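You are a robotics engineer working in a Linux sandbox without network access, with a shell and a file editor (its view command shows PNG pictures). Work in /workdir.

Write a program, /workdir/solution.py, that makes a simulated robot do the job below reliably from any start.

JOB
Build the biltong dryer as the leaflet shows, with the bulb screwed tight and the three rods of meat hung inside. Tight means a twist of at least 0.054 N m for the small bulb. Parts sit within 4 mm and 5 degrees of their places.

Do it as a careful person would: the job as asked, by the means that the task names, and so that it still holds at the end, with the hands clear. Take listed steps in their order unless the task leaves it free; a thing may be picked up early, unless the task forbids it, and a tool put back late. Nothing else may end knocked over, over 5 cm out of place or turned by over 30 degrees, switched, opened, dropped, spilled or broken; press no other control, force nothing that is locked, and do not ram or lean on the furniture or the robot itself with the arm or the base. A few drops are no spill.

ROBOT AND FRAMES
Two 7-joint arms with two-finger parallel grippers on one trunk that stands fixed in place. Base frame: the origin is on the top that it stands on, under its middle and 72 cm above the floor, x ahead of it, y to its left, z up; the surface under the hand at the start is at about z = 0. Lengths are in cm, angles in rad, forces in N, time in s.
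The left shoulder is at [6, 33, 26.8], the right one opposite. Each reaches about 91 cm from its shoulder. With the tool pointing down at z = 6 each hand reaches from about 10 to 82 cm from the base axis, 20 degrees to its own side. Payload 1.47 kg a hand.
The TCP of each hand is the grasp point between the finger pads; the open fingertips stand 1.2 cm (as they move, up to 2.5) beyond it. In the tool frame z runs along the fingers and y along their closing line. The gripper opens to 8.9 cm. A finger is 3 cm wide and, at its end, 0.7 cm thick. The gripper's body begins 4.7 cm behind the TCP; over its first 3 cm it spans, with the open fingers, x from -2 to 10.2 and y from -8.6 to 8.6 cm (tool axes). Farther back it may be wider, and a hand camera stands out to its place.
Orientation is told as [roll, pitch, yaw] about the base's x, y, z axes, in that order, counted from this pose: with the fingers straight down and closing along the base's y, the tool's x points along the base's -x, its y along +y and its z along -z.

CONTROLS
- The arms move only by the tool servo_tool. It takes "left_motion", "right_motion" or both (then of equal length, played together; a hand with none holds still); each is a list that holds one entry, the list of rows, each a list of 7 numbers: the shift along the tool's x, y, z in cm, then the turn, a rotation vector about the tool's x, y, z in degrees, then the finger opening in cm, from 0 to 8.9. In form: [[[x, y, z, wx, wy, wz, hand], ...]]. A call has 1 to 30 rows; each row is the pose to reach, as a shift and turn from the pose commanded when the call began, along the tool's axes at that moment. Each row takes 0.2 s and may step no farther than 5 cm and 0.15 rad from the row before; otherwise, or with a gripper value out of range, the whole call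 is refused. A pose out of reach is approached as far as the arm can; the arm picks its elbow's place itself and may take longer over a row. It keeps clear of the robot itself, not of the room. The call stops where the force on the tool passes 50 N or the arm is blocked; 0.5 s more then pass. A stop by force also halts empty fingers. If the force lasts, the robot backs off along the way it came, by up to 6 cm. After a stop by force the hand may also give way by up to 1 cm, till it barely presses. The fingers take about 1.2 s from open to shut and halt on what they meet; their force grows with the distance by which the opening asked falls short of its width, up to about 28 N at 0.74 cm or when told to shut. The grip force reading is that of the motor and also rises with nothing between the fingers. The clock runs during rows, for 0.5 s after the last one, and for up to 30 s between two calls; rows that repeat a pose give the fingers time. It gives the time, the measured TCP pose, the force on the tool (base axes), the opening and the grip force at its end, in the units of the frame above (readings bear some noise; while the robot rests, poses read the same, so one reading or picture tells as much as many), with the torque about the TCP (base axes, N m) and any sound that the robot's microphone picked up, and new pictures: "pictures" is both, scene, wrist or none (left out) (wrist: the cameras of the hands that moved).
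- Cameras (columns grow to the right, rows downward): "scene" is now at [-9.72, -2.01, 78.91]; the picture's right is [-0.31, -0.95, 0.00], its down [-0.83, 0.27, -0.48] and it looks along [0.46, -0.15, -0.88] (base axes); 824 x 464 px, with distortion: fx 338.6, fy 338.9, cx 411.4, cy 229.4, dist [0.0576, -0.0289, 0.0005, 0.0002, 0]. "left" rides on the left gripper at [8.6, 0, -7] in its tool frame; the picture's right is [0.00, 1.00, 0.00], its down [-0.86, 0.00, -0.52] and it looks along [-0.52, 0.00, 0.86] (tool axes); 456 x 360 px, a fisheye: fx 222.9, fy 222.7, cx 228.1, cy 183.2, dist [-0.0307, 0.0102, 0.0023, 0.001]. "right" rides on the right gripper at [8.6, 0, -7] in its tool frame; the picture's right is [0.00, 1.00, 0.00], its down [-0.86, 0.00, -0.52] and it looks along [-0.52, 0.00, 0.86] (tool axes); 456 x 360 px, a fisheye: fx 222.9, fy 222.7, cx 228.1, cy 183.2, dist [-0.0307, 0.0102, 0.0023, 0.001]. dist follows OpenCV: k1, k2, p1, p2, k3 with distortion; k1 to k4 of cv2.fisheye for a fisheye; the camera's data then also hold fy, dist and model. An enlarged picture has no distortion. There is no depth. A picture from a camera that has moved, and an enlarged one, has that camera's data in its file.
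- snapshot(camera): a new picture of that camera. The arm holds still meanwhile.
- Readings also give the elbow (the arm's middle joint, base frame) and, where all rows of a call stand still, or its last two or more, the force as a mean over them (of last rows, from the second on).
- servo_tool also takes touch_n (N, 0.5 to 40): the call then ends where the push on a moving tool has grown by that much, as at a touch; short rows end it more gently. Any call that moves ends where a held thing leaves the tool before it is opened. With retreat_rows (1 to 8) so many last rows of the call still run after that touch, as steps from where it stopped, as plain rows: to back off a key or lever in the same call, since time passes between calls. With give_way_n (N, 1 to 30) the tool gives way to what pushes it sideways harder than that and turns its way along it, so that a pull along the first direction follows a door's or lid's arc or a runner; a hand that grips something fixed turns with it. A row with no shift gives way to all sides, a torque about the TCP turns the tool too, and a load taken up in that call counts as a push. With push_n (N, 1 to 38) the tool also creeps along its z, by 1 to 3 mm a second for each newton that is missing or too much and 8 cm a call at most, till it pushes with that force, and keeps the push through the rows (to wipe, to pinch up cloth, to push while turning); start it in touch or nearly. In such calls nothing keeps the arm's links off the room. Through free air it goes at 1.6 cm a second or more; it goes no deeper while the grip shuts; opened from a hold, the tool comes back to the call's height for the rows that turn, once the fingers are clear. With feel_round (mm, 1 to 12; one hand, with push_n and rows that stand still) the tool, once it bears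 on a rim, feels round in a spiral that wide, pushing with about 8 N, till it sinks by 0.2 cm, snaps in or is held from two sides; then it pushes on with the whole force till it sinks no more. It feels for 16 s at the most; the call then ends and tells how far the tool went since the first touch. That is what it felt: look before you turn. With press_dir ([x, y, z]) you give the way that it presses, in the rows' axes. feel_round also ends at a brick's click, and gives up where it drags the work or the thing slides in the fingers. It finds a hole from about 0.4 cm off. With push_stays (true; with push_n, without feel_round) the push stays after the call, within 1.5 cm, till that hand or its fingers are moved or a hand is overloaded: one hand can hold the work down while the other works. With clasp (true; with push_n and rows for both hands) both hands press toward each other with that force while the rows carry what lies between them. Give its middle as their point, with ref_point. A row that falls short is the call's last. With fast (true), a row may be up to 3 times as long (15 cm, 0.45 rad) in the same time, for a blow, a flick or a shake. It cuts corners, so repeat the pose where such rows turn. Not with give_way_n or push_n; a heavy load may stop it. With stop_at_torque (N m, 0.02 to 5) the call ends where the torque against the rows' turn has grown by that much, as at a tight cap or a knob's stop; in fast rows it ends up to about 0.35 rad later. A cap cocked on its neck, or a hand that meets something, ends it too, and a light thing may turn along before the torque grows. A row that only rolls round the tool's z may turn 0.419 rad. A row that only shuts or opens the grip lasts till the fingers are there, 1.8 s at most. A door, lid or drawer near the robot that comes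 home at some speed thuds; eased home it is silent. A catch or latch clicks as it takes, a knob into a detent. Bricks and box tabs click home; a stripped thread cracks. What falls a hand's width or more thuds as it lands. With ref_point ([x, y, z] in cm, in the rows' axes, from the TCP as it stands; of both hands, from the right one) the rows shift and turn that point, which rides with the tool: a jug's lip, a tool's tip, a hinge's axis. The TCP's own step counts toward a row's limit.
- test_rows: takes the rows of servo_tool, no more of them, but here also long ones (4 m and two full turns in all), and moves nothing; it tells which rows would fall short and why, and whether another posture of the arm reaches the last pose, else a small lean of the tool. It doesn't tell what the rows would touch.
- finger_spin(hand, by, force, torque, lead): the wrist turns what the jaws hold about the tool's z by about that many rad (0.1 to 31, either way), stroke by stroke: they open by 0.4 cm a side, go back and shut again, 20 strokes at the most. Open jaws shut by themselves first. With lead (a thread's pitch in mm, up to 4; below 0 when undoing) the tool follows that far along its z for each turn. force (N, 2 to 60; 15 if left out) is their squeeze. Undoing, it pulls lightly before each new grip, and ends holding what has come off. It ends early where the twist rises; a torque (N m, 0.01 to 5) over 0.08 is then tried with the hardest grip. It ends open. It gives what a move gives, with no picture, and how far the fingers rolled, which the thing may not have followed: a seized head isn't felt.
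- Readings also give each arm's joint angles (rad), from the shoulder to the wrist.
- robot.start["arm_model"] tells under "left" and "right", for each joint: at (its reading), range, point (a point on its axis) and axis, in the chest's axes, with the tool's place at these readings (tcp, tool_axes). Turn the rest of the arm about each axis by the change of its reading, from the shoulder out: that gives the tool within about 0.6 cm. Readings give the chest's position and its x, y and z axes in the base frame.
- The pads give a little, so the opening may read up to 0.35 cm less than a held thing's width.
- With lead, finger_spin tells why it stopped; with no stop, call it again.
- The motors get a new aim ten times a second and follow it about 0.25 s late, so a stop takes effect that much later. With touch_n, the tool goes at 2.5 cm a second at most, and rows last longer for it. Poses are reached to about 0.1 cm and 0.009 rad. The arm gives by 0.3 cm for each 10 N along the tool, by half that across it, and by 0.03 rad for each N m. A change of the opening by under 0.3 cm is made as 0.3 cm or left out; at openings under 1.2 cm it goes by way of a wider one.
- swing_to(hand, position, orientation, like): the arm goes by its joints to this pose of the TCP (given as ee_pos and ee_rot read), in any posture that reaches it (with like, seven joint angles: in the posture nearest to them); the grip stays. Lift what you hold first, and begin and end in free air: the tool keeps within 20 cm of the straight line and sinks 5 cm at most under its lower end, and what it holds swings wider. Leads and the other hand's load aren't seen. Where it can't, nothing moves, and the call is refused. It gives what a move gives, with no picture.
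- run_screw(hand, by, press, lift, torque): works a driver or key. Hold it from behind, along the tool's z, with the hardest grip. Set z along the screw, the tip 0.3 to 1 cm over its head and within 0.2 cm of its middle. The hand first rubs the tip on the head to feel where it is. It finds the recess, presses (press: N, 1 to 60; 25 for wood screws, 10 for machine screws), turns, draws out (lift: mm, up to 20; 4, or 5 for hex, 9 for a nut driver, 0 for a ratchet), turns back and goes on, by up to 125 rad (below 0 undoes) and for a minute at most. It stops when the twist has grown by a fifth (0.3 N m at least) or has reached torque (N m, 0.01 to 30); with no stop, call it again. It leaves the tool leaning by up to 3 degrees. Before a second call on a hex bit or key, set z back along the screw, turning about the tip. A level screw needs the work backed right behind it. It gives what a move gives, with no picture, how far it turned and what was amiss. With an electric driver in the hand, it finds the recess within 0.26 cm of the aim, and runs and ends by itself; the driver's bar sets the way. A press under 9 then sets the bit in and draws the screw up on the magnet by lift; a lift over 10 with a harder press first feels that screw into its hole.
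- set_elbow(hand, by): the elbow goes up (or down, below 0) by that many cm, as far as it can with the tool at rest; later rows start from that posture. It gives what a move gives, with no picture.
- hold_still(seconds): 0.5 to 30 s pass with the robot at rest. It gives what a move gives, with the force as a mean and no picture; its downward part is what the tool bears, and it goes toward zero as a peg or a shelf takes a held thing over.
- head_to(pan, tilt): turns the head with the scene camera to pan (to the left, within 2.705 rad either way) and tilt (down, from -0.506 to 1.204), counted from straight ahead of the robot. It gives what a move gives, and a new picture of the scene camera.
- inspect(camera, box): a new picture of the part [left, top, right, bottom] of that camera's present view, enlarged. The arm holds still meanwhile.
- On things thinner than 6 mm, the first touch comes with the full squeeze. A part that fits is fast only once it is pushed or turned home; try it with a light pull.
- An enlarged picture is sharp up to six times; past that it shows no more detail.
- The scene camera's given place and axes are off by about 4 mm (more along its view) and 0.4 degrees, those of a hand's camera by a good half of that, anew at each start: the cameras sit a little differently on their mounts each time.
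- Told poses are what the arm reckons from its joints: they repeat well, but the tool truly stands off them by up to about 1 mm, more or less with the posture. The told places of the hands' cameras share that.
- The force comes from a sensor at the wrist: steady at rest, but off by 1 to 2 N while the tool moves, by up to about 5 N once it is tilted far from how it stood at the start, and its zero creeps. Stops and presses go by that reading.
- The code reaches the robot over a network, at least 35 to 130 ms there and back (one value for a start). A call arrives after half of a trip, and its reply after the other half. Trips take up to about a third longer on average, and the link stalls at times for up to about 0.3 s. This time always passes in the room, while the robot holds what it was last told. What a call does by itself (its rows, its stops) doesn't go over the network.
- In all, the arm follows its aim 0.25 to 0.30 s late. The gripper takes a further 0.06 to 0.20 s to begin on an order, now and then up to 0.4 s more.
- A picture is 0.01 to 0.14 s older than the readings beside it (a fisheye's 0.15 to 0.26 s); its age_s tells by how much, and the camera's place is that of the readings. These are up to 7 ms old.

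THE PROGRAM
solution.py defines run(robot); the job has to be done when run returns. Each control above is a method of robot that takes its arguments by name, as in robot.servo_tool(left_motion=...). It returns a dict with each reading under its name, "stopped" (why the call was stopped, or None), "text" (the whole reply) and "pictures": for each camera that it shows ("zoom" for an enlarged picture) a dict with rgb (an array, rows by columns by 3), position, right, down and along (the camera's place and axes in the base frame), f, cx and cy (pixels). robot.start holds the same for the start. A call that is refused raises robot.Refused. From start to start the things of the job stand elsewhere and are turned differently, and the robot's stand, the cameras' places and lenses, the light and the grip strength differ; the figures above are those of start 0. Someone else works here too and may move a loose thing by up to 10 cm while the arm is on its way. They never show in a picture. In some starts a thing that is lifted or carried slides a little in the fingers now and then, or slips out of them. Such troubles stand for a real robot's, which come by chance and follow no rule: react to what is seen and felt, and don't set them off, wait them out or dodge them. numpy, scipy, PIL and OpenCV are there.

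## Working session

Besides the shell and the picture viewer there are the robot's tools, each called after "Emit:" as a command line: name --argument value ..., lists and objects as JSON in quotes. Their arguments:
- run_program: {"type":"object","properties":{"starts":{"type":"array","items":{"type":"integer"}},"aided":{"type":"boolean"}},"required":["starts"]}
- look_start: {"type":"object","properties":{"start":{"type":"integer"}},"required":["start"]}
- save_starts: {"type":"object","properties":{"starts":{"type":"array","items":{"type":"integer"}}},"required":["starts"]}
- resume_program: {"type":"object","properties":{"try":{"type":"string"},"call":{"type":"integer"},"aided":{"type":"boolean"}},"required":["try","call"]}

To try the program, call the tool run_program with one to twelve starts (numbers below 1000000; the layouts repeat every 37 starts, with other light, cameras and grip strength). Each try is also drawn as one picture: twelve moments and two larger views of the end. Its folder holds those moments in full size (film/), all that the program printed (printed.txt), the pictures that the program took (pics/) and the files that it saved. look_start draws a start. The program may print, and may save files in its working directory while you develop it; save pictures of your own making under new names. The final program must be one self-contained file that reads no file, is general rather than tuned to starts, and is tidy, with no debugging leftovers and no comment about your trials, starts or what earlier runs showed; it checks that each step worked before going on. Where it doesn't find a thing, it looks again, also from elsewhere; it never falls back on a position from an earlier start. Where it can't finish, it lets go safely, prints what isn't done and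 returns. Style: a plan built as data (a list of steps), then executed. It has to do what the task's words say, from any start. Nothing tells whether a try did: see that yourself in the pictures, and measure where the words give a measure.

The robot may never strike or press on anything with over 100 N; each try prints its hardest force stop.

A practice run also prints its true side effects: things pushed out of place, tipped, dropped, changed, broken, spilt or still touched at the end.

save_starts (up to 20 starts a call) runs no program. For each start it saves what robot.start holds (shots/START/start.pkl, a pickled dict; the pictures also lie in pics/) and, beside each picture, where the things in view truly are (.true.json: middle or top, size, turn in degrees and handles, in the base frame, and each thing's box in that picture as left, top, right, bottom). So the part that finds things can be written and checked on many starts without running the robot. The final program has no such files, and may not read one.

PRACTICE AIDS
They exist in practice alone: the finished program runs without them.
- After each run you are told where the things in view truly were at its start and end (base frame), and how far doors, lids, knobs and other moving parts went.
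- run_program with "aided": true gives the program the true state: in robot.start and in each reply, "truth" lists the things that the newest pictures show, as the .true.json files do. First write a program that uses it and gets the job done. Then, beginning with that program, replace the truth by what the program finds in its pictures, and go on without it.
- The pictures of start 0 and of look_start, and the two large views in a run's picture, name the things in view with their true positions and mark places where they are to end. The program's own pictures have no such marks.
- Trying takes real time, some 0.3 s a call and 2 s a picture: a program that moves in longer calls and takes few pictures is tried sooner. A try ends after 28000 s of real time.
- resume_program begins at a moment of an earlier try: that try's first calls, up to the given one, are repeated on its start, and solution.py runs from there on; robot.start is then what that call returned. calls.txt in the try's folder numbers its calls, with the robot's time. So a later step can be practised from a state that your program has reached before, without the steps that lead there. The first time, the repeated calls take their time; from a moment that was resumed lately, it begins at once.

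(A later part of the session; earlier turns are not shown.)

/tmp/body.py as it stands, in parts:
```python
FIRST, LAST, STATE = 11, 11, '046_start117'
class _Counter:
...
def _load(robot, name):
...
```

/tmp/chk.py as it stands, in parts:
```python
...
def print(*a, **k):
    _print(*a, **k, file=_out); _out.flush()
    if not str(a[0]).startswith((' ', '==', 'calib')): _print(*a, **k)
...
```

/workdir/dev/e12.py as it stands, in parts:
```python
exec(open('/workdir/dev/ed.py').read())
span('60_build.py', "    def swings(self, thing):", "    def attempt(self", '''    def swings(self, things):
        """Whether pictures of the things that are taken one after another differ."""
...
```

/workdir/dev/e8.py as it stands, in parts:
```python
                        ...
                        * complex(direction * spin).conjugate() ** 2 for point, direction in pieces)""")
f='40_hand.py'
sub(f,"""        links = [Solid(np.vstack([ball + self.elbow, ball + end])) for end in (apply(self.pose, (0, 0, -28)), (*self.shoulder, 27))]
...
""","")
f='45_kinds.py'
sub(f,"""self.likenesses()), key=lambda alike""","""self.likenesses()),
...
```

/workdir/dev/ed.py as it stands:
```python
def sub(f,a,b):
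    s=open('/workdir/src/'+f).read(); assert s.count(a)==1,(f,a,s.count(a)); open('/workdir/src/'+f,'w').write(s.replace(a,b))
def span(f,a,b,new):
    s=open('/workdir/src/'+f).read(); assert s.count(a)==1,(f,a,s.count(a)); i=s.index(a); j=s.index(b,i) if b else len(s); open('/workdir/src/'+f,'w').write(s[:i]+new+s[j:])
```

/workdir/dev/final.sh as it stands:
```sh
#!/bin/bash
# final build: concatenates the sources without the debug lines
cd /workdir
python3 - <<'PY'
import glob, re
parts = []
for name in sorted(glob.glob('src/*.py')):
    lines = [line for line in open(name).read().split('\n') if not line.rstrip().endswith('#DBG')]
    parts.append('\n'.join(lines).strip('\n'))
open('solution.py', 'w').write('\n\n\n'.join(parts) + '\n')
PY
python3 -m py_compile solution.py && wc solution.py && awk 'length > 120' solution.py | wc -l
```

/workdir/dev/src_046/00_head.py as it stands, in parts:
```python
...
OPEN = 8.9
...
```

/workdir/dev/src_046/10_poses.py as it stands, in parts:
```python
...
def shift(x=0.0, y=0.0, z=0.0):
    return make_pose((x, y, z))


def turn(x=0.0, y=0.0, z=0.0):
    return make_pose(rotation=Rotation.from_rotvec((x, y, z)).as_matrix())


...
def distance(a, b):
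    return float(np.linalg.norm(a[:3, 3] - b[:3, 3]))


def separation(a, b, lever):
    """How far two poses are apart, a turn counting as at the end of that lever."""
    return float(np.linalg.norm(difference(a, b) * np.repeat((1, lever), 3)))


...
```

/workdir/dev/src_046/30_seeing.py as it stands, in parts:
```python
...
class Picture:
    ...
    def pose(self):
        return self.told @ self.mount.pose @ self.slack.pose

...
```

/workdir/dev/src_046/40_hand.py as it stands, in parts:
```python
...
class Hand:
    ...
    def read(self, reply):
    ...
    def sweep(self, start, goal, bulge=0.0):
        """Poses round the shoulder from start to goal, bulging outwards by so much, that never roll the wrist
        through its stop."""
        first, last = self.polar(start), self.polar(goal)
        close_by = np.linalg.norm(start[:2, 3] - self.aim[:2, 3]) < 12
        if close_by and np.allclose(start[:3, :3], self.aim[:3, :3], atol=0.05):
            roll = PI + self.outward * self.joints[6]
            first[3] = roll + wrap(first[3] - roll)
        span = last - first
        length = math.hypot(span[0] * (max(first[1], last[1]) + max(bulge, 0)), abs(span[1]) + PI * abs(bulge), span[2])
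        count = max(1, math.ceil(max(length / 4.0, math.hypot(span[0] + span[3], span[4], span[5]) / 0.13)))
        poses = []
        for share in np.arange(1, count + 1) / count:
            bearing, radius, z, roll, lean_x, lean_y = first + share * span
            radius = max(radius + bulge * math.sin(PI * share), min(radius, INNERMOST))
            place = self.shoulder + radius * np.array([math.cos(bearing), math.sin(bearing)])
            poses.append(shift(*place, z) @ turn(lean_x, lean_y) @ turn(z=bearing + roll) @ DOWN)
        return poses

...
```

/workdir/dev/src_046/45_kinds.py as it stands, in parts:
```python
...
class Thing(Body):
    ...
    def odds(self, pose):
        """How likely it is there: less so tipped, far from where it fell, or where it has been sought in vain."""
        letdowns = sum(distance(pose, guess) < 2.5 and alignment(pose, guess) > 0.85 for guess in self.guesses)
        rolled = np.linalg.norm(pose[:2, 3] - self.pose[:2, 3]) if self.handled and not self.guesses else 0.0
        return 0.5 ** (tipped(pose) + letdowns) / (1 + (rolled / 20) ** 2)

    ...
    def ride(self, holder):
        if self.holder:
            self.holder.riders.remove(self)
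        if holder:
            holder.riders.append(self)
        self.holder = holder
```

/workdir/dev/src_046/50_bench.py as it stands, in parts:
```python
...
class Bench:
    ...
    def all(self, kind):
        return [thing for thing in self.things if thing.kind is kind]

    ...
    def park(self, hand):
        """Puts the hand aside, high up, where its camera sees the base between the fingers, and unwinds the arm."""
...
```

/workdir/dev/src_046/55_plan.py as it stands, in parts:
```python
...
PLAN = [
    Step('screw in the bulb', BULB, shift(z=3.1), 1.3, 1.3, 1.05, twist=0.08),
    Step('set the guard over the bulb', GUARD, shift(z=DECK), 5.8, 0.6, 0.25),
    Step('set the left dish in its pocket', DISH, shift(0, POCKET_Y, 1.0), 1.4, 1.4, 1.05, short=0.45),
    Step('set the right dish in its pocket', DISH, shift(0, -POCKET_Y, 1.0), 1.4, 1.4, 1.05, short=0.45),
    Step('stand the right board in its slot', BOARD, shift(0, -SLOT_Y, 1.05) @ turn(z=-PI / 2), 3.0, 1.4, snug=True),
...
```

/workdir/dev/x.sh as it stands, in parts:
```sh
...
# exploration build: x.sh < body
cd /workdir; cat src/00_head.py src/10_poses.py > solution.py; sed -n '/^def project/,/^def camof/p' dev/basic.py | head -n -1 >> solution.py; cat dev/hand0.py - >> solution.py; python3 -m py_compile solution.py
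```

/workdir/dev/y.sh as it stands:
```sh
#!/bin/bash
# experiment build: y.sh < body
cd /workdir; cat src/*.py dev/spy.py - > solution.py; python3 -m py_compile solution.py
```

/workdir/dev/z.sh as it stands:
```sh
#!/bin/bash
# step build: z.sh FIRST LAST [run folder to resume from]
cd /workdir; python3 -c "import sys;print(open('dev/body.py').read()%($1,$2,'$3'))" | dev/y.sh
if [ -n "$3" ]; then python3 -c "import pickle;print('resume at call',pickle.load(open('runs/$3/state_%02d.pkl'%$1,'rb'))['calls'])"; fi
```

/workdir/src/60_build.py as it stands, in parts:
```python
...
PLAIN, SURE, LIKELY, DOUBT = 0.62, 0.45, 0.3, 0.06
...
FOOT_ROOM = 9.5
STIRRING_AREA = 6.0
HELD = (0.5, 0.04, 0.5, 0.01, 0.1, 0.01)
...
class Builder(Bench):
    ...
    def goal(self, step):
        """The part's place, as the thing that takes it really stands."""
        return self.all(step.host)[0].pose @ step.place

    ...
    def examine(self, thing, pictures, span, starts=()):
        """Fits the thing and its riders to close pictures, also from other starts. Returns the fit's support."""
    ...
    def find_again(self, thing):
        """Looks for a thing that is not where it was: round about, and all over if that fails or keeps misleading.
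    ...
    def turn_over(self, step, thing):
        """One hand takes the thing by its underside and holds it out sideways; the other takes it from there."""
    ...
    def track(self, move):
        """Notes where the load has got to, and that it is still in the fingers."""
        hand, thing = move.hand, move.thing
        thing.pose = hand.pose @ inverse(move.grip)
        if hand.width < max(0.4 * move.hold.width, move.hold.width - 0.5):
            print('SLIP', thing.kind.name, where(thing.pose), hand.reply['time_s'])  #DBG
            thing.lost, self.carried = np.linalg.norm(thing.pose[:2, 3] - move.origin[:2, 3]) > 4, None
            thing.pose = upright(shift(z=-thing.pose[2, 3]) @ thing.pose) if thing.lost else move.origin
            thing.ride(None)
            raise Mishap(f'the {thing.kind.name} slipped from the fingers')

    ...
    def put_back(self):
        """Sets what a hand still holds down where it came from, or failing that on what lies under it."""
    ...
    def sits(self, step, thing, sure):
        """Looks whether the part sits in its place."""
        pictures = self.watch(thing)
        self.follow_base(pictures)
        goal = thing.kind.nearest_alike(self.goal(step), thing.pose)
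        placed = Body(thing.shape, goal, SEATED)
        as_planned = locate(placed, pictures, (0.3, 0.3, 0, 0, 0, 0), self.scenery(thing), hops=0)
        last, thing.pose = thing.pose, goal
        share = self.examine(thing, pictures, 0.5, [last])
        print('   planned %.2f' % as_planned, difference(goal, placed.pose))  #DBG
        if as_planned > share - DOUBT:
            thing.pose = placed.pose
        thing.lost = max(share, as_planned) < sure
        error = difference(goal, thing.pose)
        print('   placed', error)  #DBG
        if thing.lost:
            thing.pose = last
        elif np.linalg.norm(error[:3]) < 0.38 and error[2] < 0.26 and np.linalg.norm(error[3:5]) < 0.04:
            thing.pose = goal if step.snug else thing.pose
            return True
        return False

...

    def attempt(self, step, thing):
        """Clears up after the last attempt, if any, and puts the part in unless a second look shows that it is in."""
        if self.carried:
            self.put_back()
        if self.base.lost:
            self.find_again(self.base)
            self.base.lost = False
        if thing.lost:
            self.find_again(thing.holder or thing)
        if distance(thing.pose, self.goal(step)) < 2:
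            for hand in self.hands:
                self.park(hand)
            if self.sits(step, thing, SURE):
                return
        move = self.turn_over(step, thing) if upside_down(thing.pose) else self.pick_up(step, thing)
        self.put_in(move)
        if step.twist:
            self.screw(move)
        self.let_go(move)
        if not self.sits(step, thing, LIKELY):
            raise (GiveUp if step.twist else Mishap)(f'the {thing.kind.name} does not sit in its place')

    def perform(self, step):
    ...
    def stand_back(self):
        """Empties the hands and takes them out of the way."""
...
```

```bash
cd /workdir && cat > dev/e13.py <<'E'
exec(open('/workdir/dev/ed.py').read())
sub('60_build.py', '''        last, thing.pose = thing.pose, goal
        share = self.examine(thing, pictures, 0.5, [last])
''', '''        last, thing.pose = thing.pose, goal
        stuck = [shift(z=step.mouth * part) @ goal for part in (0.5, 1.0) if thing.lost]
        share = self.examine(thing, pictures, 0.5, [last, *stuck])
''')
span('60_build.py', '''    def attempt(self, step, thing):''', '''        move = self.turn_over(step''', '''    def second_look(self, step, thing, sure):
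        for hand in self.hands:
            self.park(hand)
        return self.sits(step, thing, sure)

    def attempt(self, step, thing):
        """Clears up after the last attempt, if any, and puts the part in unless a second look shows that it is in."""
        if self.carried:
            self.put_back()
        if self.base.lost:
            self.find_again(self.base)
            self.base.lost = False
        if thing.lost and gap_in_plan(thing.pose, self.goal(step)) < 2 and self.second_look(step, thing, PLAIN):
            return
        if thing.lost:
            self.find_again(thing.holder or thing)
        if distance(thing.pose, self.goal(step)) < 2 and self.second_look(step, thing, SURE):
            return
''')
sub('10_poses.py', '''def separation(''', '''def gap_in_plan(a, b):
    return float(np.linalg.norm(a[:2, 3] - b[:2, 3]))


def separation(''')
E
python3 dev/e13.py; sed -i 's/gap_in_plan/level_distance/' src/*.py
python3 - <<'E'
exec(open('/workdir/dev/ed.py').read())
sub('60_build.py','np.linalg.norm(thing.pose[:2, 3] - move.origin[:2, 3]) > 4','level_distance(thing.pose, move.origin) > 4')
sub('45_kinds.py','np.linalg.norm(pose[:2, 3] - self.pose[:2, 3]) if','level_distance(pose, self.pose) if')
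sub('40_hand.py','np.linalg.norm(start[:2, 3] - self.aim[:2, 3]) < 12','level_distance(start, self.aim) < 12')
E
cat > dev/body_lost.py <<'E'
def run(robot):
    now = robot.start; robot = _Counter(robot)
    b = _load(robot, '/workdir/runs/' + STATE + '/state_%02d.pkl' % FIRST)
    step = PLAN[FIRST]; thing = next(t for t in b.all(step.kind) if not t.built)
    for h in b.hands: h.read(now); h.aim = h.pose; h.opening = 0.0 if h.width < 1 else OPEN
    thing.ride(None); thing.lost = thing.handled = True; thing.pose = shift(*LOST[:2], 0) @ turn(z=math.radians(LOST[2]))
    for k in range(FIRST, LAST):
        print('== step', k, PLAN[k].name, 'calls', robot.n); _TAG[0] = str(k)
        try: b.perform(PLAN[k])
        except GiveUp as e: print('GIVE UP', k, e); break
    b.stand_back()
E
cat > dev/lost.sh <<'E'
#!/bin/bash
# lost.sh RUN FIRST LAST x y yaw : resume right after a slip
cd /workdir; (python3 -c "s=open('dev/body.py').read()%($2,$3,'$1');print(s[:s.index('def run(robot)')]);print('LOST=($4,$5,$6)')"; cat dev/body_lost.py) | dev/y.sh
E
chmod +x dev/lost.sh; dev/lost.sh 046_start115 4 5 31.37 -24.94 -90
```

```text
(no output)
```

Emit:
resume_program --try "046_start115" --call 200

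```text
start 115: the program ran to its end; ended at 464 s after 36 calls; force stops 0; side effects: none; picture: runs/051_start115/film.png
truly, at the start (base frame, cm): dryer base middle [31.0, -13.5, 2.2], turned -90.0 degrees; bulb guard middle [61.0, 15.8, 3.3], turned -131.0 degrees; drip dish middle [24.5, 36.6, 2.0], turned 144.0 degrees; end board middle [48.1, 23.0, 8.1], turned 180.0 degrees; window pane middle [39.5, 23.0, 7.4], turned -90.0 degrees; drip dish middle [24.6, 24.6, 2.0], turned -26.0 degrees; end board middle [52.7, 23.0, 8.1], turned 180.0 degrees; window pane middle [43.7, 23.0, 7.4], turned -90.0 degrees; rod of biltong middle [51.4, -51.2, 8.6], turned -89.0 degrees; rod of biltong middle [55.6, -51.2, 8.6], turned -89.0 degrees; rod of biltong middle [59.8, -51.1, 8.6], turned -89.0 degrees; dryer lid middle [34.3, -56.9, 2.3], turned -166.0 degrees; round fan middle [18.0, 13.5, 1.5], turned -90.0 degrees; small bulb middle [34.1, 19.0, 3.3], turned -90.0 degrees; biltong dryer leaflet middle [54.5, -14.7, 13.3], turned -90.0 degrees; panel rack middle [38.5, 23.0, 1.6], turned -90.0 degrees
truly, at the end (base frame, cm): dryer base middle [31.0, -13.4, 2.2], turned -90.0 degrees; bulb guard middle [31.2, -13.5, 5.7], turned -177.0 degrees; drip dish middle [31.2, -20.3, 2.3], turned 89.0 degrees; end board middle [31.2, -24.9, 8.4], turned 90.0 degrees; window pane middle [39.4, 23.0, 7.4], turned -90.0 degrees; drip dish middle [31.2, -6.6, 2.3], turned 90.0 degrees; end board middle [52.6, 23.0, 8.1], turned 180.0 degrees; window pane middle [43.6, 23.0, 7.4], turned -90.0 degrees; rod of biltong middle [51.4, -51.2, 8.6], turned -89.0 degrees; rod of biltong middle [55.6, -51.2, 8.6], turned -89.0 degrees; rod of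 biltong middle [59.8, -51.1, 8.6], turned -89.0 degrees; dryer lid middle [34.3, -56.9, 2.3], turned -166.0 degrees; round fan middle [18.0, 13.5, 1.5], turned -90.0 degrees; small bulb middle [31.2, -13.4, 5.5], turned -117.0 degrees; panel rack middle [38.4, 23.0, 1.6], turned -90.0 degrees; rod stand middle [46.4, -51.3, 7.1], turned -89.0 degrees
```

```bash
cd /workdir && cut -c1-190 runs/051_start115/log.txt | head -70
```

```text
== step 4 stand the right board in its slot calls 172
   base 0.70 (31.17 -13.37 0.06 y-0.1 t0.1)
   examine end board 0.95 0.33 0.94 0.79 (31.15 -24.88 1.13 y-90.1 t0.1) -> (31.78 -24.90 1.73 y-89.9 t6.3) 3
   planned 0.35 [ 0.086 -0.011  0.033  0.006  0.004  0.005]
   placed [0.017 0.631 0.595 0.109 0.001 0.002]
   base 0.74 (31.17 -13.37 0.04 y-0.1 t0.1)
   examine end board 0.94 0.94 (31.16 -24.88 1.11 y-90.1 t0.1) -> (31.79 -24.90 1.79 y-89.9 t6.3) 6
   planned 0.37 [-0.051 -0.008  0.016 -0.004  0.007  0.006]
   placed [0.028 0.634 0.677 0.11  0.001 0.002]
  take right (30.20 -24.89 16.09 y-179.9 t6.3) put (31.15 -24.85 15.50 y179.9 t0.1)
   examine end board 0.95 0.66 0.82 (31.79 -24.90 1.79 y-89.9 t6.3) -> (31.73 -24.86 1.77 y-90.0 t6.3) 7
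   examine end board 0.94 (31.73 -24.86 1.77 y-90.0 t6.3) -> (31.72 -24.86 1.74 y-89.9 t6.2) 9
   near 1.00
   gripped 444.1 [30.08, -24.82, 16.02] F [-1.0, 0.1, -1.3] T [-0.17, -0.11, -0.03] w 1.2   
   examine end board 0.87 (31.72 -24.86 1.74 y-89.9 t6.2) -> (31.74 -24.81 1.76 y-90.0 t6.3) 10
   base 0.76 (31.12 -13.39 0.01 y-0.1 t0.0)
    load 0 0 0.95 [ 0.063 -0.017 -0.004 -0.006 -0.001 -0.001]
   sight (31.12 -13.41 0.00 y-0.1 t0.0) held 0.95 [ 0.064 -0.015 -0.016 -0.005 -0.001  0.   ] ['0.97', '0.99', '0.98'] 11
   stop 452.5 [31.1, -24.9, 15.4] F [-1.6, 0.6, -0.7] T [-0.1, -0.18, 0.0] w 1.2 the force on the tool changed by as much  
   lowered to -0.03 (0, 0)
   base 0.75 (31.14 -13.35 -0.01 y-0.1 t0.1)
   examine end board 0.95 0.95 (31.11 -24.86 1.07 y-90.1 t0.1) -> (31.17 -24.88 1.02 y-90.1 t0.1) 16
   planned 0.95 [ 0.024  0.062 -0.05   0.     0.001  0.001]
   placed [ 0.024  0.062 -0.05   0.     0.001  0.001]
```

```bash
cd /workdir && dev/final.sh && cp solution.py dev/solution_052.py && dev/z.sh 0 13
```

```text
 1865 10389 88032 solution.py
0
```

Emit:
run_program --starts '[121,122,123,124,125,126,127,128,129,130,131,132]'

```text
start 121: the program ran to its end; ended at 845 s after 463 calls; force stops 0; side effects: none; picture: runs/052_start121/film.png
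truly, at the start (base frame, cm): dryer base middle [31.0, -13.5, 2.2], turned -90.0 degrees; bulb guard middle [38.0, 5.7, 3.3], turned -14.0 degrees; drip dish middle [17.6, 39.7, 1.3], turned -130.0 degrees; end board middle [48.1, 23.0, 8.1], turned 180.0 degrees; window pane middle [39.5, 23.0, 7.4], turned -90.0 degrees; drip dish middle [27.3, 25.0, 2.0], turned -90.0 degrees; end board middle [52.7, 23.0, 8.1], turned 180.0 degrees; window pane middle [43.7, 23.0, 7.4], turned -90.0 degrees; rod of biltong middle [44.6, -54.2, 8.6], turned -95.0 degrees; rod of biltong middle [48.8, -54.5, 8.6], turned -95.0 degrees; rod of biltong middle [53.0, -54.9, 8.6], turned -95.0 degrees; dryer lid middle [23.8, -52.9, 2.3], turned 160.0 degrees; round fan middle [25.5, 16.0, 2.2], turned -90.0 degrees; small bulb middle [34.1, 19.0, 3.3], turned -90.0 degrees; biltong dryer leaflet middle [53.5, -13.5, 13.3], turned -90.0 degrees; panel rack middle [38.5, 23.0, 1.6], turned -90.0 degrees
truly, at the end (base frame, cm): dryer base middle [31.0, -13.4, 2.2], turned -90.0 degrees; bulb guard middle [31.2, -13.5, 5.7], turned -30.0 degrees; drip dish middle [31.2, -6.5, 2.3], turned -90.0 degrees; end board middle [31.1, -25.0, 8.4], turned 90.0 degrees; drip dish middle [31.1, -20.3, 2.3], turned -90.0 degrees; end board middle [31.2, -1.9, 8.4], turned -90.0 degrees; window pane middle [25.6, -13.5, 9.1], turned -90.0 degrees; rod of biltong middle [28.0, -13.5, 10.2], turned 90.0 degrees; dryer lid middle [31.2, -13.5, 16.6], turned -90.0 degrees; round fan middle [31.2, -13.5, 18.3], turned -135.0 degrees; rod stand middle [39.6, -53.7, 7.1], turned -95.0 degrees; panel rack middle [38.5, 23.0, 1.6], turned -90.0 degrees
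slide the near pane down its grooves: the pane does not sit in its place

start 122: the program ran to its end; ended at 860 s after 463 calls; force stops 0; side effects: none; picture: runs/052_start122/film.png
truly, at the start (base frame, cm): dryer base middle [31.0, -13.5, 2.2], turned -90.0 degrees; bulb guard middle [32.6, 4.6, 3.3], turned 174.0 degrees; drip dish middle [24.3, 34.7, 2.0], turned -54.0 degrees; end board middle [48.1, 23.0, 8.1], turned 180.0 degrees; window pane middle [39.5, 23.0, 7.4], turned -90.0 degrees; drip dish middle [26.8, 20.3, 2.0], turned -172.0 degrees; end board middle [52.7, 23.0, 8.1], turned 180.0 degrees; window pane middle [43.7, 23.0, 7.4], turned -90.0 degrees; rod of biltong middle [43.5, -50.0, 8.6], turned -90.0 degrees; rod of biltong middle [47.7, -50.0, 8.6], turned -90.0 degrees; rod of biltong middle [51.9, -50.0, 8.6], turned -90.0 degrees; dryer lid middle [26.3, -56.5, 2.3], turned 133.0 degrees; round fan middle [6.9, 22.4, 1.5], turned 86.0 degrees; small bulb middle [34.1, 19.0, 3.3], turned -90.0 degrees; biltong dryer leaflet middle [53.5, -13.5, 13.3], turned -90.0 degrees; panel rack middle [38.5, 23.0, 1.6], turned -90.0 degrees
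truly, at the end (base frame, cm): dryer base middle [31.0, -13.4, 2.2], turned -90.0 degrees; bulb guard middle [31.2, -13.5, 5.7], turned 159.0 degrees; drip dish middle [31.2, -6.7, 2.3], turned 90.0 degrees; end board middle [31.1, -24.9, 8.4], turned 90.0 degrees; drip dish middle [31.2, -20.2, 2.3], turned 90.0 degrees; end board middle [31.1, -1.9, 8.4], turned -90.0 degrees; window pane middle [25.6, -13.5, 9.1], turned -90.0 degrees; rod of biltong middle [27.9, -13.4, 10.2], turned 90.0 degrees; dryer lid middle [31.2, -13.4, 16.6], turned -90.0 degrees; round fan middle [31.2, -13.4, 18.3], turned 114.0 degrees; rod stand middle [38.4, -50.0, 7.1], turned -90.0 degrees; panel rack middle [38.4, 23.0, 1.6], turned -90.0 degrees

start 123: the program ran to its end; ended at 864 s after 471 calls; force stops 0; side effects: none; picture: runs/052_start123/film.png
truly, at the start (base frame, cm): dryer base middle [26.1, -8.5, 2.2], turned -90.0 degrees; bulb guard middle [28.7, 17.5, 4.0], turned -91.0 degrees; drip dish middle [26.8, 45.5, 1.7], turned 175.0 degrees; end board middle [43.6, 28.3, 8.1], turned 179.0 degrees; window pane middle [35.0, 28.5, 7.4], turned -91.0 degrees; drip dish middle [22.8, 30.6, 2.0], turned -91.0 degrees; end board middle [48.2, 28.3, 8.1], turned 179.0 degrees; window pane middle [39.2, 28.4, 7.4], turned -91.0 degrees; rod of biltong middle [36.1, -48.5, 8.6], turned -87.0 degrees; rod of biltong middle [40.3, -48.3, 8.6], turned -87.0 degrees; rod of biltong middle [44.5, -48.1, 8.6], turned -87.0 degrees; dryer lid middle [15.1, -53.7, 2.3], turned 157.0 degrees; round fan middle [16.4, 21.6, 1.9], turned -157.0 degrees; small bulb middle [29.6, 24.5, 3.3], turned -91.0 degrees; biltong dryer leaflet middle [49.9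, -8.4, 13.3], turned -89.0 degrees; panel rack middle [34.0, 28.5, 1.6], turned -91.0 degrees
truly, at the end (base frame, cm): dryer base middle [26.0, -8.4, 2.2], turned -90.0 degrees; bulb guard middle [26.2, -8.4, 5.7], turned -121.0 degrees; drip dish middle [26.1, -15.3, 2.3], turned 90.0 degrees; end board middle [26.1, -19.9, 8.4], turned 90.0 degrees; drip dish middle [26.3, -1.5, 2.3], turned -90.0 degrees; end board middle [26.2, 3.2, 8.4], turned -90.0 degrees; window pane middle [20.7, -8.4, 9.1], turned -90.0 degrees; rod of biltong middle [23.0, -8.3, 10.2], turned 90.0 degrees; dryer lid middle [26.2, -8.3, 16.6], turned -90.0 degrees; round fan middle [26.2, -8.4, 18.3], turned -173.0 degrees; rod stand middle [31.0, -48.7, 7.1], turned -87.0 degrees; panel rack middle [34.0, 28.5, 1.6], turned -91.0 degrees
set the right dish in its pocket: the dish was not where it had been

start 124: the program ran to its end; ended at 824 s after 460 calls; force stops 0; side effects: none; picture: runs/052_start124/film.png
truly, at the start (base frame, cm): dryer base middle [31.0, -13.5, 2.2], turned -90.0 degrees; bulb guard middle [32.9, 5.8, 3.3], turned 10.0 degrees; drip dish middle [21.2, 36.8, 1.9], turned -154.0 degrees; end board middle [47.9, 24.5, 8.1], turned 179.0 degrees; window pane middle [39.3, 24.6, 7.4], turned -91.0 degrees; drip dish middle [27.1, 26.7, 2.0], turned -91.0 degrees; end board middle [52.5, 24.5, 8.1], turned 179.0 degrees; window pane middle [43.5, 24.6, 7.4], turned -91.0 degrees; rod of biltong middle [44.1, -51.1, 8.6], turned -91.0 degrees; rod of biltong middle [48.3, -51.2, 8.6], turned -91.0 degrees; rod of biltong middle [52.5, -51.3, 8.6], turned -91.0 degrees; dryer lid middle [28.3, -60.2, 2.2], turned 91.0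 degrees; round fan middle [34.1, 39.4, 2.0], turned 94.0 degrees; small bulb middle [33.8, 20.7, 3.3], turned -91.0 degrees; panel rack middle [38.3, 24.6, 1.6], turned -91.0 degrees; biltong dryer leaflet middle [55.9, -12.3, 13.3], turned -88.0 degrees
truly, at the end (base frame, cm): dryer base middle [31.0, -13.4, 2.2], turned -90.0 degrees; bulb guard middle [31.2, -13.4, 5.7], turned -5.0 degrees; drip dish middle [31.1, -20.2, 2.3], turned 90.0 degrees; end board middle [31.1, -24.9, 8.4], turned 90.0 degrees; drip dish middle [31.2, -6.6, 2.3], turned -90.0 degrees; end board middle [31.1, -1.9, 8.4], turned -90.0 degrees; window pane middle [25.6, -13.4, 9.1], turned -90.0 degrees; rod of biltong middle [27.9, -13.4, 10.2], turned 90.0 degrees; dryer lid middle [31.1, -13.4, 16.6], turned -89.0 degrees; round fan middle [31.1, -13.5, 18.3], turned 19.0 degrees; rod stand middle [39.0, -51.0, 7.1], turned -91.0 degrees; panel rack middle [38.2, 24.7, 1.6], turned -91.0 degrees

start 125: the program ran to its end; ended at 849 s after 474 calls; force stops 0; side effects: none; picture: runs/052_start125/film.png
truly, at the start (base frame, cm): dryer base middle [31.1, 6.5, 2.2], turned -90.0 degrees; bulb guard middle [34.2, 32.9, 4.0], turned -90.0 degrees; drip dish middle [11.4, 43.8, 1.3], turned -16.0 degrees; end board middle [49.0, 43.9, 8.1], turned -180.0 degrees; window pane middle [40.4, 43.9, 7.4], turned -90.0 degrees; drip dish middle [31.8, 58.9, 1.8], turned 99.0 degrees; end board middle [53.6, 43.9, 8.1], turned -180.0 degrees; window pane middle [44.6, 43.9, 7.4], turned -90.0 degrees; rod of biltong middle [53.7, -31.5, 8.6], turned -94.0 degrees; rod of biltong middle [57.9, -31.8, 8.6], turned -94.0 degrees; rod of biltong middle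 [62.1, -32.1, 8.6], turned -94.0 degrees; dryer lid middle [33.2, -34.6, 2.2], turned -103.0 degrees; round fan middle [26.4, 36.8, 2.2], turned -90.0 degrees; small bulb middle [35.0, 39.9, 3.3], turned -90.0 degrees; biltong dryer leaflet middle [53.5, 6.5, 13.3], turned -90.0 degrees; panel rack middle [39.4, 43.9, 1.6], turned -90.0 degrees
truly, at the end (base frame, cm): dryer base middle [31.1, 6.5, 2.2], turned -90.0 degrees; bulb guard middle [31.2, 6.6, 5.7], turned -134.0 degrees; drip dish middle [31.2, 13.4, 2.3], turned -90.0 degrees; end board middle [31.1, -5.0, 8.4], turned 90.0 degrees; drip dish middle [31.1, -0.3, 2.3], turned -90.0 degrees; end board middle [31.3, 18.0, 8.4], turned -90.0 degrees; window pane middle [25.7, 6.5, 9.1], turned -90.0 degrees; rod of biltong middle [28.0, 6.6, 10.2], turned 90.0 degrees; dryer lid middle [31.3, 6.6, 16.6], turned -90.0 degrees; round fan middle [31.3, 6.6, 18.3], turned -135.0 degrees; panel rack middle [39.3, 43.9, 1.6], turned -90.0 degrees; rod stand middle [48.6, -31.2, 7.1], turned -94.0 degrees

start 126: the program ran to its end; ended at 827 s after 470 calls; force stops 0; side effects: none; picture: runs/052_start126/film.png
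truly, at the start (base frame, cm): dryer base middle [31.0, -3.5, 2.2], turned -90.0 degrees; bulb guard middle [36.4, 16.4, 3.6], turned 87.0 degrees; drip dish middle [36.3, 52.2, 1.3], turned 94.0 degrees; end board middle [48.1, 33.0, 8.1], turned 180.0 degrees; window pane middle [39.5, 33.0, 7.4], turned -90.0 degrees; drip dish middle [17.8, 42.3, 1.7], turned 95.0 degrees; end board middle [52.7, 33.0, 8.1], turned 180.0 degrees; window pane middle [43.7, 33.0, 7.4], turned -90.0 degrees; rod of biltong middle [48.5, -42.8, 8.6], turned -95.0 degrees; rod of biltong middle [52.6, -43.1, 8.6], turned -95.0 degrees; rod of biltong middle [56.8, -43.5, 8.6], turned -95.0 degrees; dryer lid middle [35.6, -48.4, 2.3], turned -97.0 degrees; round fan middle [25.5, 26.0, 2.2], turned -90.0 degrees; small bulb middle [34.1, 29.0, 3.3], turned -90.0 degrees; panel rack middle [38.5, 33.0, 1.6], turned -90.0 degrees; biltong dryer leaflet middle [54.9, -4.3, 13.3], turned -90.0 degrees
truly, at the end (base frame, cm): dryer base middle [31.0, -3.3, 2.2], turned -90.0 degrees; bulb guard middle [31.2, -3.3, 5.7], turned 57.0 degrees; drip dish middle [31.2, 3.6, 2.3], turned 90.0 degrees; end board middle [31.0, -14.7, 8.4], turned 90.0 degrees; drip dish middle [31.2, -10.2, 2.3], turned -90.0 degrees; end board middle [31.2, 8.2, 8.4], turned -90.0 degrees; window pane middle [25.6, -3.2, 9.1], turned -90.0 degrees; rod of biltong middle [27.9, -3.2, 10.2], turned 90.0 degrees; dryer lid middle [31.1, -3.3, 16.6], turned -90.0 degrees; round fan middle [31.2, -3.3, 18.3], turned -90.0 degrees; rod stand middle [43.1, -42.3, 7.1], turned -94.0 degrees; panel rack middle [38.4, 33.0, 1.6], turned -90.0 degrees

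start 127: the program ran to its end; ended at 913 s after 470 calls; force stops 0; side effects: none; picture: runs/052_start127/film.png
truly, at the start (base frame, cm): dryer base middle [31.0, -8.5, 2.2], turned -90.0 degrees; bulb guard middle [33.3, 37.1, 4.0], turned -91.0 degrees; drip dish middle [30.4, 46.1, 1.3], turned 108.0 degrees; end board middle [48.1, 28.0, 8.1], turned 180.0 degrees; window pane middle [39.5, 28.0, 7.4], turned -90.0 degrees; drip dish middle [26.6, 24.8, 2.0], turned -96.0 degrees; end board middle [52.7, 28.0, 8.1], turned 180.0 degrees; window pane middle [43.7, 28.0, 7.4], turned -90.0 degrees; rod of biltong middle [42.5, -46.2, 8.6], turned -90.0 degrees; rod of biltong middle [46.7, -46.1, 8.6], turned -90.0 degrees; rod of biltong middle [50.9, -46.1, 8.6], turned -90.0 degrees; dryer lid middle [29.1, -51.8, 2.3], turned -109.0 degrees; round fan middle [6.1, 18.9, 1.5], turned -134.0 degrees; small bulb middle [34.1, 24.0, 3.3], turned -90.0 degrees; biltong dryer leaflet middle [55.4, -9.4, 13.3], turned -91.0 degrees; panel rack middle [38.5, 28.0, 1.6], turned -90.0 degrees
truly, at the end (base frame, cm): dryer base middle [31.0, -8.3, 2.2], turned -92.0 degrees; bulb guard middle [31.2, -8.2, 5.7], turned -167.0 degrees; drip dish middle [31.0, -15.2, 2.3], turned -92.0 degrees; end board middle [30.7, -19.8, 8.4], turned 88.0 degrees; drip dish middle [31.3, -1.4, 2.3], turned 88.0 degrees; end board middle [31.4, 3.2, 8.4], turned -92.0 degrees; window pane middle [25.5, -8.2, 9.1], turned -92.0 degrees; rod of biltong middle [27.9, -8.2, 10.2], turned 88.0 degrees; dryer lid middle [31.0, -8.3, 16.6], turned -91.0 degrees; round fan middle [31.1, -8.4, 18.3], turned -105.0 degrees; rod stand middle [37.3, -46.1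, 7.1], turned -90.0 degrees; panel rack middle [38.5, 28.0, 1.6], turned -90.0 degrees

start 128: the program ran to its end; ended at 854 s after 483 calls; force stops 0; side effects: none; picture: runs/052_start128/film.png
truly, at the start (base frame, cm): dryer base middle [26.1, 1.5, 2.2], turned -90.0 degrees; bulb guard middle [57.9, 33.3, 3.3], turned -127.0 degrees; drip dish middle [9.3, 50.9, 1.3], turned -146.0 degrees; end board middle [44.3, 38.3, 8.1], turned -180.0 degrees; window pane middle [35.7, 38.2, 7.4], turned -90.0 degrees; drip dish middle [23.5, 40.1, 2.0], turned -90.0 degrees; end board middle [48.9, 38.3, 8.1], turned -180.0 degrees; window pane middle [39.9, 38.2, 7.4], turned -90.0 degrees; rod of biltong middle [42.6, -39.4, 8.6], turned -103.0 degrees; rod of biltong middle [46.7, -40.3, 8.6], turned -103.0 degrees; rod of biltong middle [50.8, -41.3, 8.6], turned -103.0 degrees; dryer lid middle [29.7, -36.5, 2.3], turned -103.0 degrees; round fan middle [30.0, 58.6, 1.5], turned 104.0 degrees; small bulb middle [30.3, 34.1, 3.3], turned -90.0 degrees; biltong dryer leaflet middle [48.5, 1.5, 13.3], turned -90.0 degrees; panel rack middle [34.7, 38.2, 1.6], turned -90.0 degrees
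truly, at the end (base frame, cm): dryer base middle [26.0, 1.6, 2.2], turned -90.0 degrees; bulb guard middle [26.2, 1.6, 5.7], turned 173.0 degrees; drip dish middle [26.2, -5.2, 2.3], turned 90.0 degrees; end board middle [26.2, -9.9, 8.4], turned 90.0 degrees; drip dish middle [26.1, 8.3, 2.3], turned -90.0 degrees; end board middle [26.2, 13.1, 8.4], turned -90.0 degrees; window pane middle [20.6, 1.6, 9.1], turned -90.0 degrees; rod of biltong middle [23.0, 1.6, 10.2], turned 90.0 degrees; dryer lid middle [26.2, 1.6, 16.6], turned -90.0 degrees; round fan middle [26.3, 1.6, 18.3], turned -1.0 degrees; rod stand middle [37.6, -38.3, 7.1], turned -103.0 degrees; panel rack middle [34.6, 38.2, 1.6], turned -90.0 degrees

start 129: the program ran to its end; ended at 886 s after 535 calls; force stops 0; side effects: none; picture: runs/052_start129/film.png
truly, at the start (base frame, cm): dryer base middle [27.5, 11.4, 2.2], turned -90.0 degrees; bulb guard middle [30.9, 30.8, 3.3], turned 111.0 degrees; drip dish middle [24.5, 62.8, 1.9], turned 155.0 degrees; end board middle [43.1, 48.0, 8.1], turned 180.0 degrees; window pane middle [34.5, 48.0, 7.4], turned -90.0 degrees; drip dish middle [19.6, 41.3, 2.0], turned -173.0 degrees; end board middle [47.7, 48.0, 8.1], turned 180.0 degrees; window pane middle [38.7, 48.0, 7.4], turned -90.0 degrees; rod of biltong middle [41.4, -27.3, 8.6], turned -90.0 degrees; rod of biltong middle [45.6, -27.3, 8.6], turned -90.0 degrees; rod of biltong middle [49.8, -27.2, 8.6], turned -90.0 degrees; dryer lid middle [28.2, -27.4, 2.3], turned -90.0 degrees; round fan middle [6.3, 56.3, 1.5], turned 143.0 degrees; small bulb middle [29.1, 44.0, 3.3], turned -90.0 degrees; biltong dryer leaflet middle [51.4, 10.4, 13.3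], turned -98.0 degrees; panel rack middle [33.5, 48.0, 1.6], turned -90.0 degrees
truly, at the end (base frame, cm): dryer base middle [27.5, 11.4, 2.2], turned -90.0 degrees; bulb guard middle [27.8, 11.4, 5.7], turned 67.0 degrees; drip dish middle [27.7, 4.5, 2.3], turned -90.0 degrees; end board middle [27.8, -0.1, 8.4], turned 90.0 degrees; drip dish middle [27.8, 18.1, 2.3], turned 90.0 degrees; end board middle [27.6, 22.9, 8.4], turned -90.0 degrees; window pane middle [22.2, 11.3, 9.1], turned -90.0 degrees; rod of biltong middle [24.5, 11.4, 10.2], turned 90.0 degrees; dryer lid middle [27.7, 11.3, 16.6], turned -90.0 degrees; round fan middle [27.7, 11.3, 18.3], turned 8.0 degrees; rod stand middle [36.3, -27.3, 7.1], turned -90.0 degrees; panel rack middle [33.5, 48.0, 1.6], turned -90.0 degrees

start 130: the program ran to its end; ended at 849 s after 488 calls; force stops 0; side effects: none; picture: runs/052_start130/film.png
truly, at the start (base frame, cm): dryer base middle [31.0, -13.5, 2.2], turned -90.0 degrees; bulb guard middle [33.3, 13.1, 4.0], turned -91.0 degrees; drip dish middle [30.3, 39.8, 1.8], turned -134.0 degrees; end board middle [48.3, 23.9, 8.1], turned 179.0 degrees; window pane middle [39.7, 24.0, 7.4], turned -91.0 degrees; drip dish middle [10.6, 20.2, 1.3], turned 8.0 degrees; end board middle [52.9, 23.8, 8.1], turned 179.0 degrees; window pane middle [43.9, 24.0, 7.4], turned -91.0 degrees; rod of biltong middle [43.5, -50.0, 8.6], turned -90.0 degrees; rod of biltong middle [47.7, -50.0, 8.6], turned -90.0 degrees; rod of biltong middle [51.9, -50.0, 8.6], turned -90.0 degrees; dryer lid middle [28.3, -57.3, 2.3], turned -112.0 degrees; round fan middle [6.7, 10.5, 1.5], turned -169.0 degrees; small bulb middle [34.3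, 20.1, 3.3], turned -91.0 degrees; biltong dryer leaflet middle [54.1, -13.3, 13.3], turned -91.0 degrees; panel rack middle [38.7, 24.0, 1.6], turned -91.0 degrees
truly, at the end (base frame, cm): dryer base middle [31.0, -13.4, 2.2], turned -90.0 degrees; bulb guard middle [31.1, -13.4, 5.7], turned -121.0 degrees; drip dish middle [31.1, -20.3, 2.3], turned 90.0 degrees; end board middle [31.1, -24.9, 8.4], turned 90.0 degrees; drip dish middle [31.1, -6.6, 2.3], turned 90.0 degrees; end board middle [31.1, -1.9, 8.4], turned -90.0 degrees; window pane middle [25.6, -13.4, 9.1], turned -90.0 degrees; rod of biltong middle [34.3, -13.3, 10.2], turned -90.0 degrees; rod of biltong middle [27.9, -13.4, 10.2], turned 90.0 degrees; dryer lid middle [31.2, -13.4, 16.6], turned -90.0 degrees; round fan middle [31.3, -13.4, 18.3], turned -156.0 degrees; rod stand middle [38.3, -50.0, 7.1], turned -90.0 degrees; panel rack middle [38.6, 24.1, 1.6], turned -91.0 degrees
set the fan in the collar: the fan was not where it had been

start 131: the program ran to its end; ended at 835 s after 472 calls; force stops 0; side effects: none; picture: runs/052_start131/film.png
truly, at the start (base frame, cm): dryer base middle [31.0, -3.5, 2.2], turned -90.0 degrees; bulb guard middle [61.2, 29.1, 3.3], turned -50.0 degrees; drip dish middle [20.3, 49.6, 1.7], turned 179.0 degrees; end board middle [48.1, 33.0, 8.1], turned 180.0 degrees; window pane middle [39.5, 33.0, 7.4], turned -90.0 degrees; drip dish middle [27.3, 35.0, 2.0], turned -90.0 degrees; end board middle [52.7, 33.0, 8.1], turned 180.0 degrees; window pane middle [43.7, 33.0, 7.4], turned -90.0 degrees; rod of biltong middle [48.6, -44.0, 8.6], turned -98.0 degrees; rod of biltong middle [52.7, -44.7, 8.6], turned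 -98.0 degrees; rod of biltong middle [56.9, -45.3, 8.6], turned -98.0 degrees; dryer lid middle [38.7, -46.6, 2.3], turned -99.0 degrees; round fan middle [17.3, 26.9, 1.5], turned -13.0 degrees; small bulb middle [34.1, 29.0, 3.3], turned -90.0 degrees; biltong dryer leaflet middle [53.8, -3.4, 13.3], turned -90.0 degrees; panel rack middle [38.5, 33.0, 1.6], turned -90.0 degrees
truly, at the end (base frame, cm): dryer base middle [31.0, -3.5, 2.2], turned -90.0 degrees; bulb guard middle [31.2, -3.5, 5.7], turned -95.0 degrees; drip dish middle [31.2, -10.3, 2.3], turned 89.0 degrees; end board middle [31.1, -15.0, 8.4], turned 90.0 degrees; drip dish middle [31.2, 3.3, 2.3], turned -90.0 degrees; end board middle [31.1, 8.0, 8.4], turned -90.0 degrees; window pane middle [25.6, -3.5, 9.1], turned -90.0 degrees; rod of biltong middle [28.0, -3.4, 10.2], turned 90.0 degrees; dryer lid middle [31.2, -3.5, 16.6], turned -90.0 degrees; round fan middle [31.2, -3.5, 18.3], turned -28.0 degrees; panel rack middle [38.5, 33.0, 1.6], turned -90.0 degrees; rod stand middle [43.6, -43.3, 7.1], turned -98.0 degrees

start 132: the program ran to its end; ended at 864 s after 466 calls; force stops 0; side effects: none; picture: runs/052_start132/film.png
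truly, at the start (base frame, cm): dryer base middle [31.0, -13.5, 2.2], turned -90.0 degrees; bulb guard middle [29.6, 17.0, 4.0], turned 2.0 degrees; drip dish middle [23.6, 38.7, 1.8], turned -107.0 degrees; end board middle [49.1, 23.9, 8.1], turned -179.0 degrees; window pane middle [40.5, 23.8, 7.4], turned -89.0 degrees; drip dish middle [28.3, 25.6, 2.0], turned -89.0 degrees; end board middle [53.7, 24.0, 8.1], turned -179.0 degrees; window pane middle [44.7, 23.8, 7.4], turned -89.0 degrees; rod of biltong middle [42.7, -52.7, 8.6], turned -87.0 degrees; rod of biltong middle [46.9, -52.4, 8.6], turned -87.0 degrees; rod of biltong middle [51.1, -52.2, 8.6], turned -87.0 degrees; dryer lid middle [21.8, -56.6, 2.3], turned -164.0 degrees; round fan middle [7.4, 20.3, 1.5], turned 130.0 degrees; small bulb middle [35.2, 19.7, 3.3], turned -89.0 degrees; biltong dryer leaflet middle [54.4, -14.4, 13.3], turned -91.0 degrees; panel rack middle [39.5, 23.8, 1.6], turned -89.0 degrees
truly, at the end (base frame, cm): dryer base middle [31.0, -13.5, 2.2], turned -90.0 degrees; bulb guard middle [31.2, -13.5, 5.7], turned -29.0 degrees; drip dish middle [31.2, -20.3, 2.3], turned 90.0 degrees; end board middle [31.2, -25.0, 8.4], turned 90.0 degrees; drip dish middle [31.3, -6.8, 2.3], turned -90.0 degrees; end board middle [31.2, -2.0, 8.4], turned -90.0 degrees; window pane middle [25.7, -13.5, 9.1], turned -90.0 degrees; rod of biltong middle [28.1, -13.5, 10.2], turned 90.0 degrees; dryer lid middle [31.2, -13.4, 16.6], turned -90.0 degrees; round fan middle [31.2, -13.5, 18.3], turned 160.0 degrees; rod stand middle [37.6, -52.9, 7.1], turned -87.0 degrees; panel rack middle [39.5, 23.8, 1.6], turned -89.0 degrees
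```

```bash
cd /workdir; for d in runs/052_start*; do echo $d $(grep -E "stirs|steadied" $d/log.txt | awk '{print $1=="stirs"?$2:"T"}') '| nudges' $(grep lowered $d/log.txt | wc -l); done; grep "step 7" -A32 runs/052_start121/log.txt | cut -c1-190
```

```text
runs/052_start121 0.00 0.00 0.21 | nudges 15
runs/052_start122 0.00 0.47 0.00 | nudges 15
runs/052_start123 0.00 1.76 0.00 | nudges 13
runs/052_start124 0.00 2.27 1.03 | nudges 14
runs/052_start125 0.00 0.00 0.00 | nudges 14
runs/052_start126 0.00 4.68 0.78 | nudges 17
runs/052_start127 0.00 0.00 0.21 | nudges 16
runs/052_start128 5.26 6.86 T 6.41 T 0.00 2.37 | nudges 13
runs/052_start129 8.05 T 9.05 T 0.00 0.00 0.00 | nudges 13
runs/052_start130 6.76 T 0.00 0.00 0.00 | nudges 13
runs/052_start131 0.00 0.00 0.00 | nudges 18
runs/052_start132 5.35 6.02 T 3.63 1.17 | nudges 13
== step 7 slide the near pane down its grooves calls 262 cpu 119 [0.035, -0.351]
  take left (43.69 22.97 13.70 y89.9 t0.1) put (25.65 -13.39 15.46 y89.8 t0.1)
   examine rack 0.73 (38.50 22.95 -0.08 y-0.1 t0.1) -> (38.48 22.92 -0.07 y-0.1 t0.1) 100
   examine pane 0.75 (43.68 22.91 0.63 y-0.1 t0.1) -> (43.66 22.84 0.67 y-0.1 t0.3) 99
   examine pane 0.80 (43.66 22.84 0.67 y-0.1 t0.3) -> (43.52 22.75 0.68 y-0.3 t0.9) 102
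   near 0.95
   gripped 525.4 [43.65, 22.6, 13.67] F [-0.1, 1.0, 0.4] T [-0.16, -0.13, -0.04] w 0.76   
   examine pane 0.72 (43.52 22.75 0.68 y-0.3 t0.9) -> (43.52 22.75 0.67 y-0.0 t0.9) 103
   base 0.80 (31.17 -13.51 0.02 y-0.2 t0.1)
    load 0 0 0.76 [-0.376 -0.025  0.039  0.     0.013  0.   ]
   sight (31.15 -13.51 0.03 y-0.2 t0.1) held 0.76 [-0.392 -0.025 -0.006 -0.001  0.012 -0.002] ['0.84', '0.69', '0.86'] 104
   stop 548.7 [25.7, -13.9, 15.42] F [-0.4, 1.0, 0.1] T [-0.35, -0.04, -0.02] w 0.76 the force on the tool changed by as much  
   lowered to -0.08 (0, 0)
   base 0.76 (31.11 -13.44 -0.03 y-0.2 t0.2)
   examine pane 0.79 0.85 (25.62 -13.42 2.39 y-0.2 t0.2) -> (26.33 -13.60 2.31 y-0.2 t2.6) 109
   planned 0.79 [-0.016 -0.102 -0.131 -0.002  0.006  0.   ]
   placed [ 0.708 -0.179 -0.075 -0.001 -0.049  0.   ]
slide the near pane down its grooves: the pane does not sit in its place
   base 0.81 (31.12 -13.48 -0.04 y-0.2 t0.2)
   examine pane 0.81 0.82 (25.63 -13.46 2.37 y-0.2 t0.2) -> (26.35 -13.58 2.29 y-0.2 t2.7) 112
   planned 0.81 [-0.016 -0.148 -0.064 -0.002  0.005  0.   ]
   placed [-0.016 -0.148 -0.064 -0.002  0.005  0.   ]
== step 8 hang the far rod in its notches calls 295 cpu 136 [-0.089, -0.351]
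  take right (44.44 -54.24 14.39 y-95.0 t14.4) put (34.07 -13.46 15.94 y-90.2 t14.1)
   elbow right [ -1.1  -37.82  55.3 ] -0.71 None
   examine rod stand 0.73 (39.78 -53.87 -0.01 y-5.0 t0.2) -> (39.76 -53.85 -0.02 y-5.0 t0.2) 114
   examine rod 0.71 (44.73 -54.27 3.60 y-5.0 t0.2) -> (44.68 -54.29 3.64 y-5.1 t0.3) 113
   examine rod 0.80 (44.68 -54.29 3.64 y-5.1 t0.3) -> (44.73 -54.23 3.50 y-5.0 t0.2) 116
   near 0.92
   gripped 591.6 [44.41, -54.27, 14.31] F [0.2, -0.4, 0.1] T [0.01, 0.06, 0.02] w 0.76   
   examine rod 0.75 (44.73 -54.23 3.50 y-5.0 t0.2) -> (44.74 -54.25 3.54 y-5.1 t0.2) 117
   base 0.77 (31.17 -13.46 -0.06 y-0.1 t0.3)
    load 0 0 0.74 [ 0.026  0.004 -0.052 -0.    -0.004  0.   ]
```

```bash
cd /workdir && python3 - <<'E'
exec(open('/workdir/dev/ed.py').read())
sub('60_build.py','STIRRING_AREA = 6.0','STIRRING_AREA = 4.0')
sub('60_build.py','if as_planned > share - DOUBT:','if as_planned > share - (2 * DOUBT if step.snug else DOUBT):')
E
cp -r src dev/src_052; for r in 046_start116 040_start105; do grep -n -E "SLIP|GIVE|== step [4-7]" runs/$r/log.txt; ls runs/$r/shot_* | tail -1; grep -c . runs/$r/calls.txt; done; cat dev/t45.py; ls runs/036* runs/032* -d
```

```text
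130:== step 4 stand the right board in its slot calls 175 cpu 92 [0.335, -0.269]
148:== step 5 stand the left board in its slot calls 201 cpu 101 [0.515, -0.269]
158:SLIP end board (52.72 28.11 14.68 y0.1 t0.4) 434.8
168:SLIP end board (32.97 7.49 16.85 y128.5 t0.1) 462.5
206:GIVE UP 5 the end board is nowhere to be seen
runs/046_start116/shot_108.pkl
316
462:== step 4 stand the right board in its slot calls 522 cpu 140 [0.145, -0.283]
489:== step 5 stand the left board in its slot calls 559 cpu 151 [0.349, -0.283]
506:== step 6 slide the far pane down its grooves calls 584 cpu 159 [0.342, -0.283]
528:== step 7 slide the near pane down its grooves calls 616 cpu 175 [0.241, -0.283]
538:SLIP pane (43.75 22.82 15.08 y0.4 t0.3) 677.9
580:GIVE UP 7 the pane is nowhere to be seen
runs/040_start105/shot_148.pkl
721
exec(open('/workdir/dev/st.py').read())
ims=[]
for run,n in [a.split(':') for a in sys.argv[2:]]:
    s=shot(run,int(n)); im=s['data']['rgb'][...,::-1].copy(); im=cv2.resize(im,None,fx=456/im.shape[1],fy=456/im.shape[1])
    cv2.putText(im,run+' '+n,(4,14),0,.45,(0,255,255)); ims.append(im)
sheet(ims,int(sys.argv[1]))
runs/032_start0
runs/032_start1
runs/032_start10
runs/032_start2
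runs/032_start3
runs/032_start5
runs/032_start7
runs/032_start8
runs/036_start12
runs/036_start16
runs/036_start18
runs/036_start2
runs/036_start3
runs/036_start9
```

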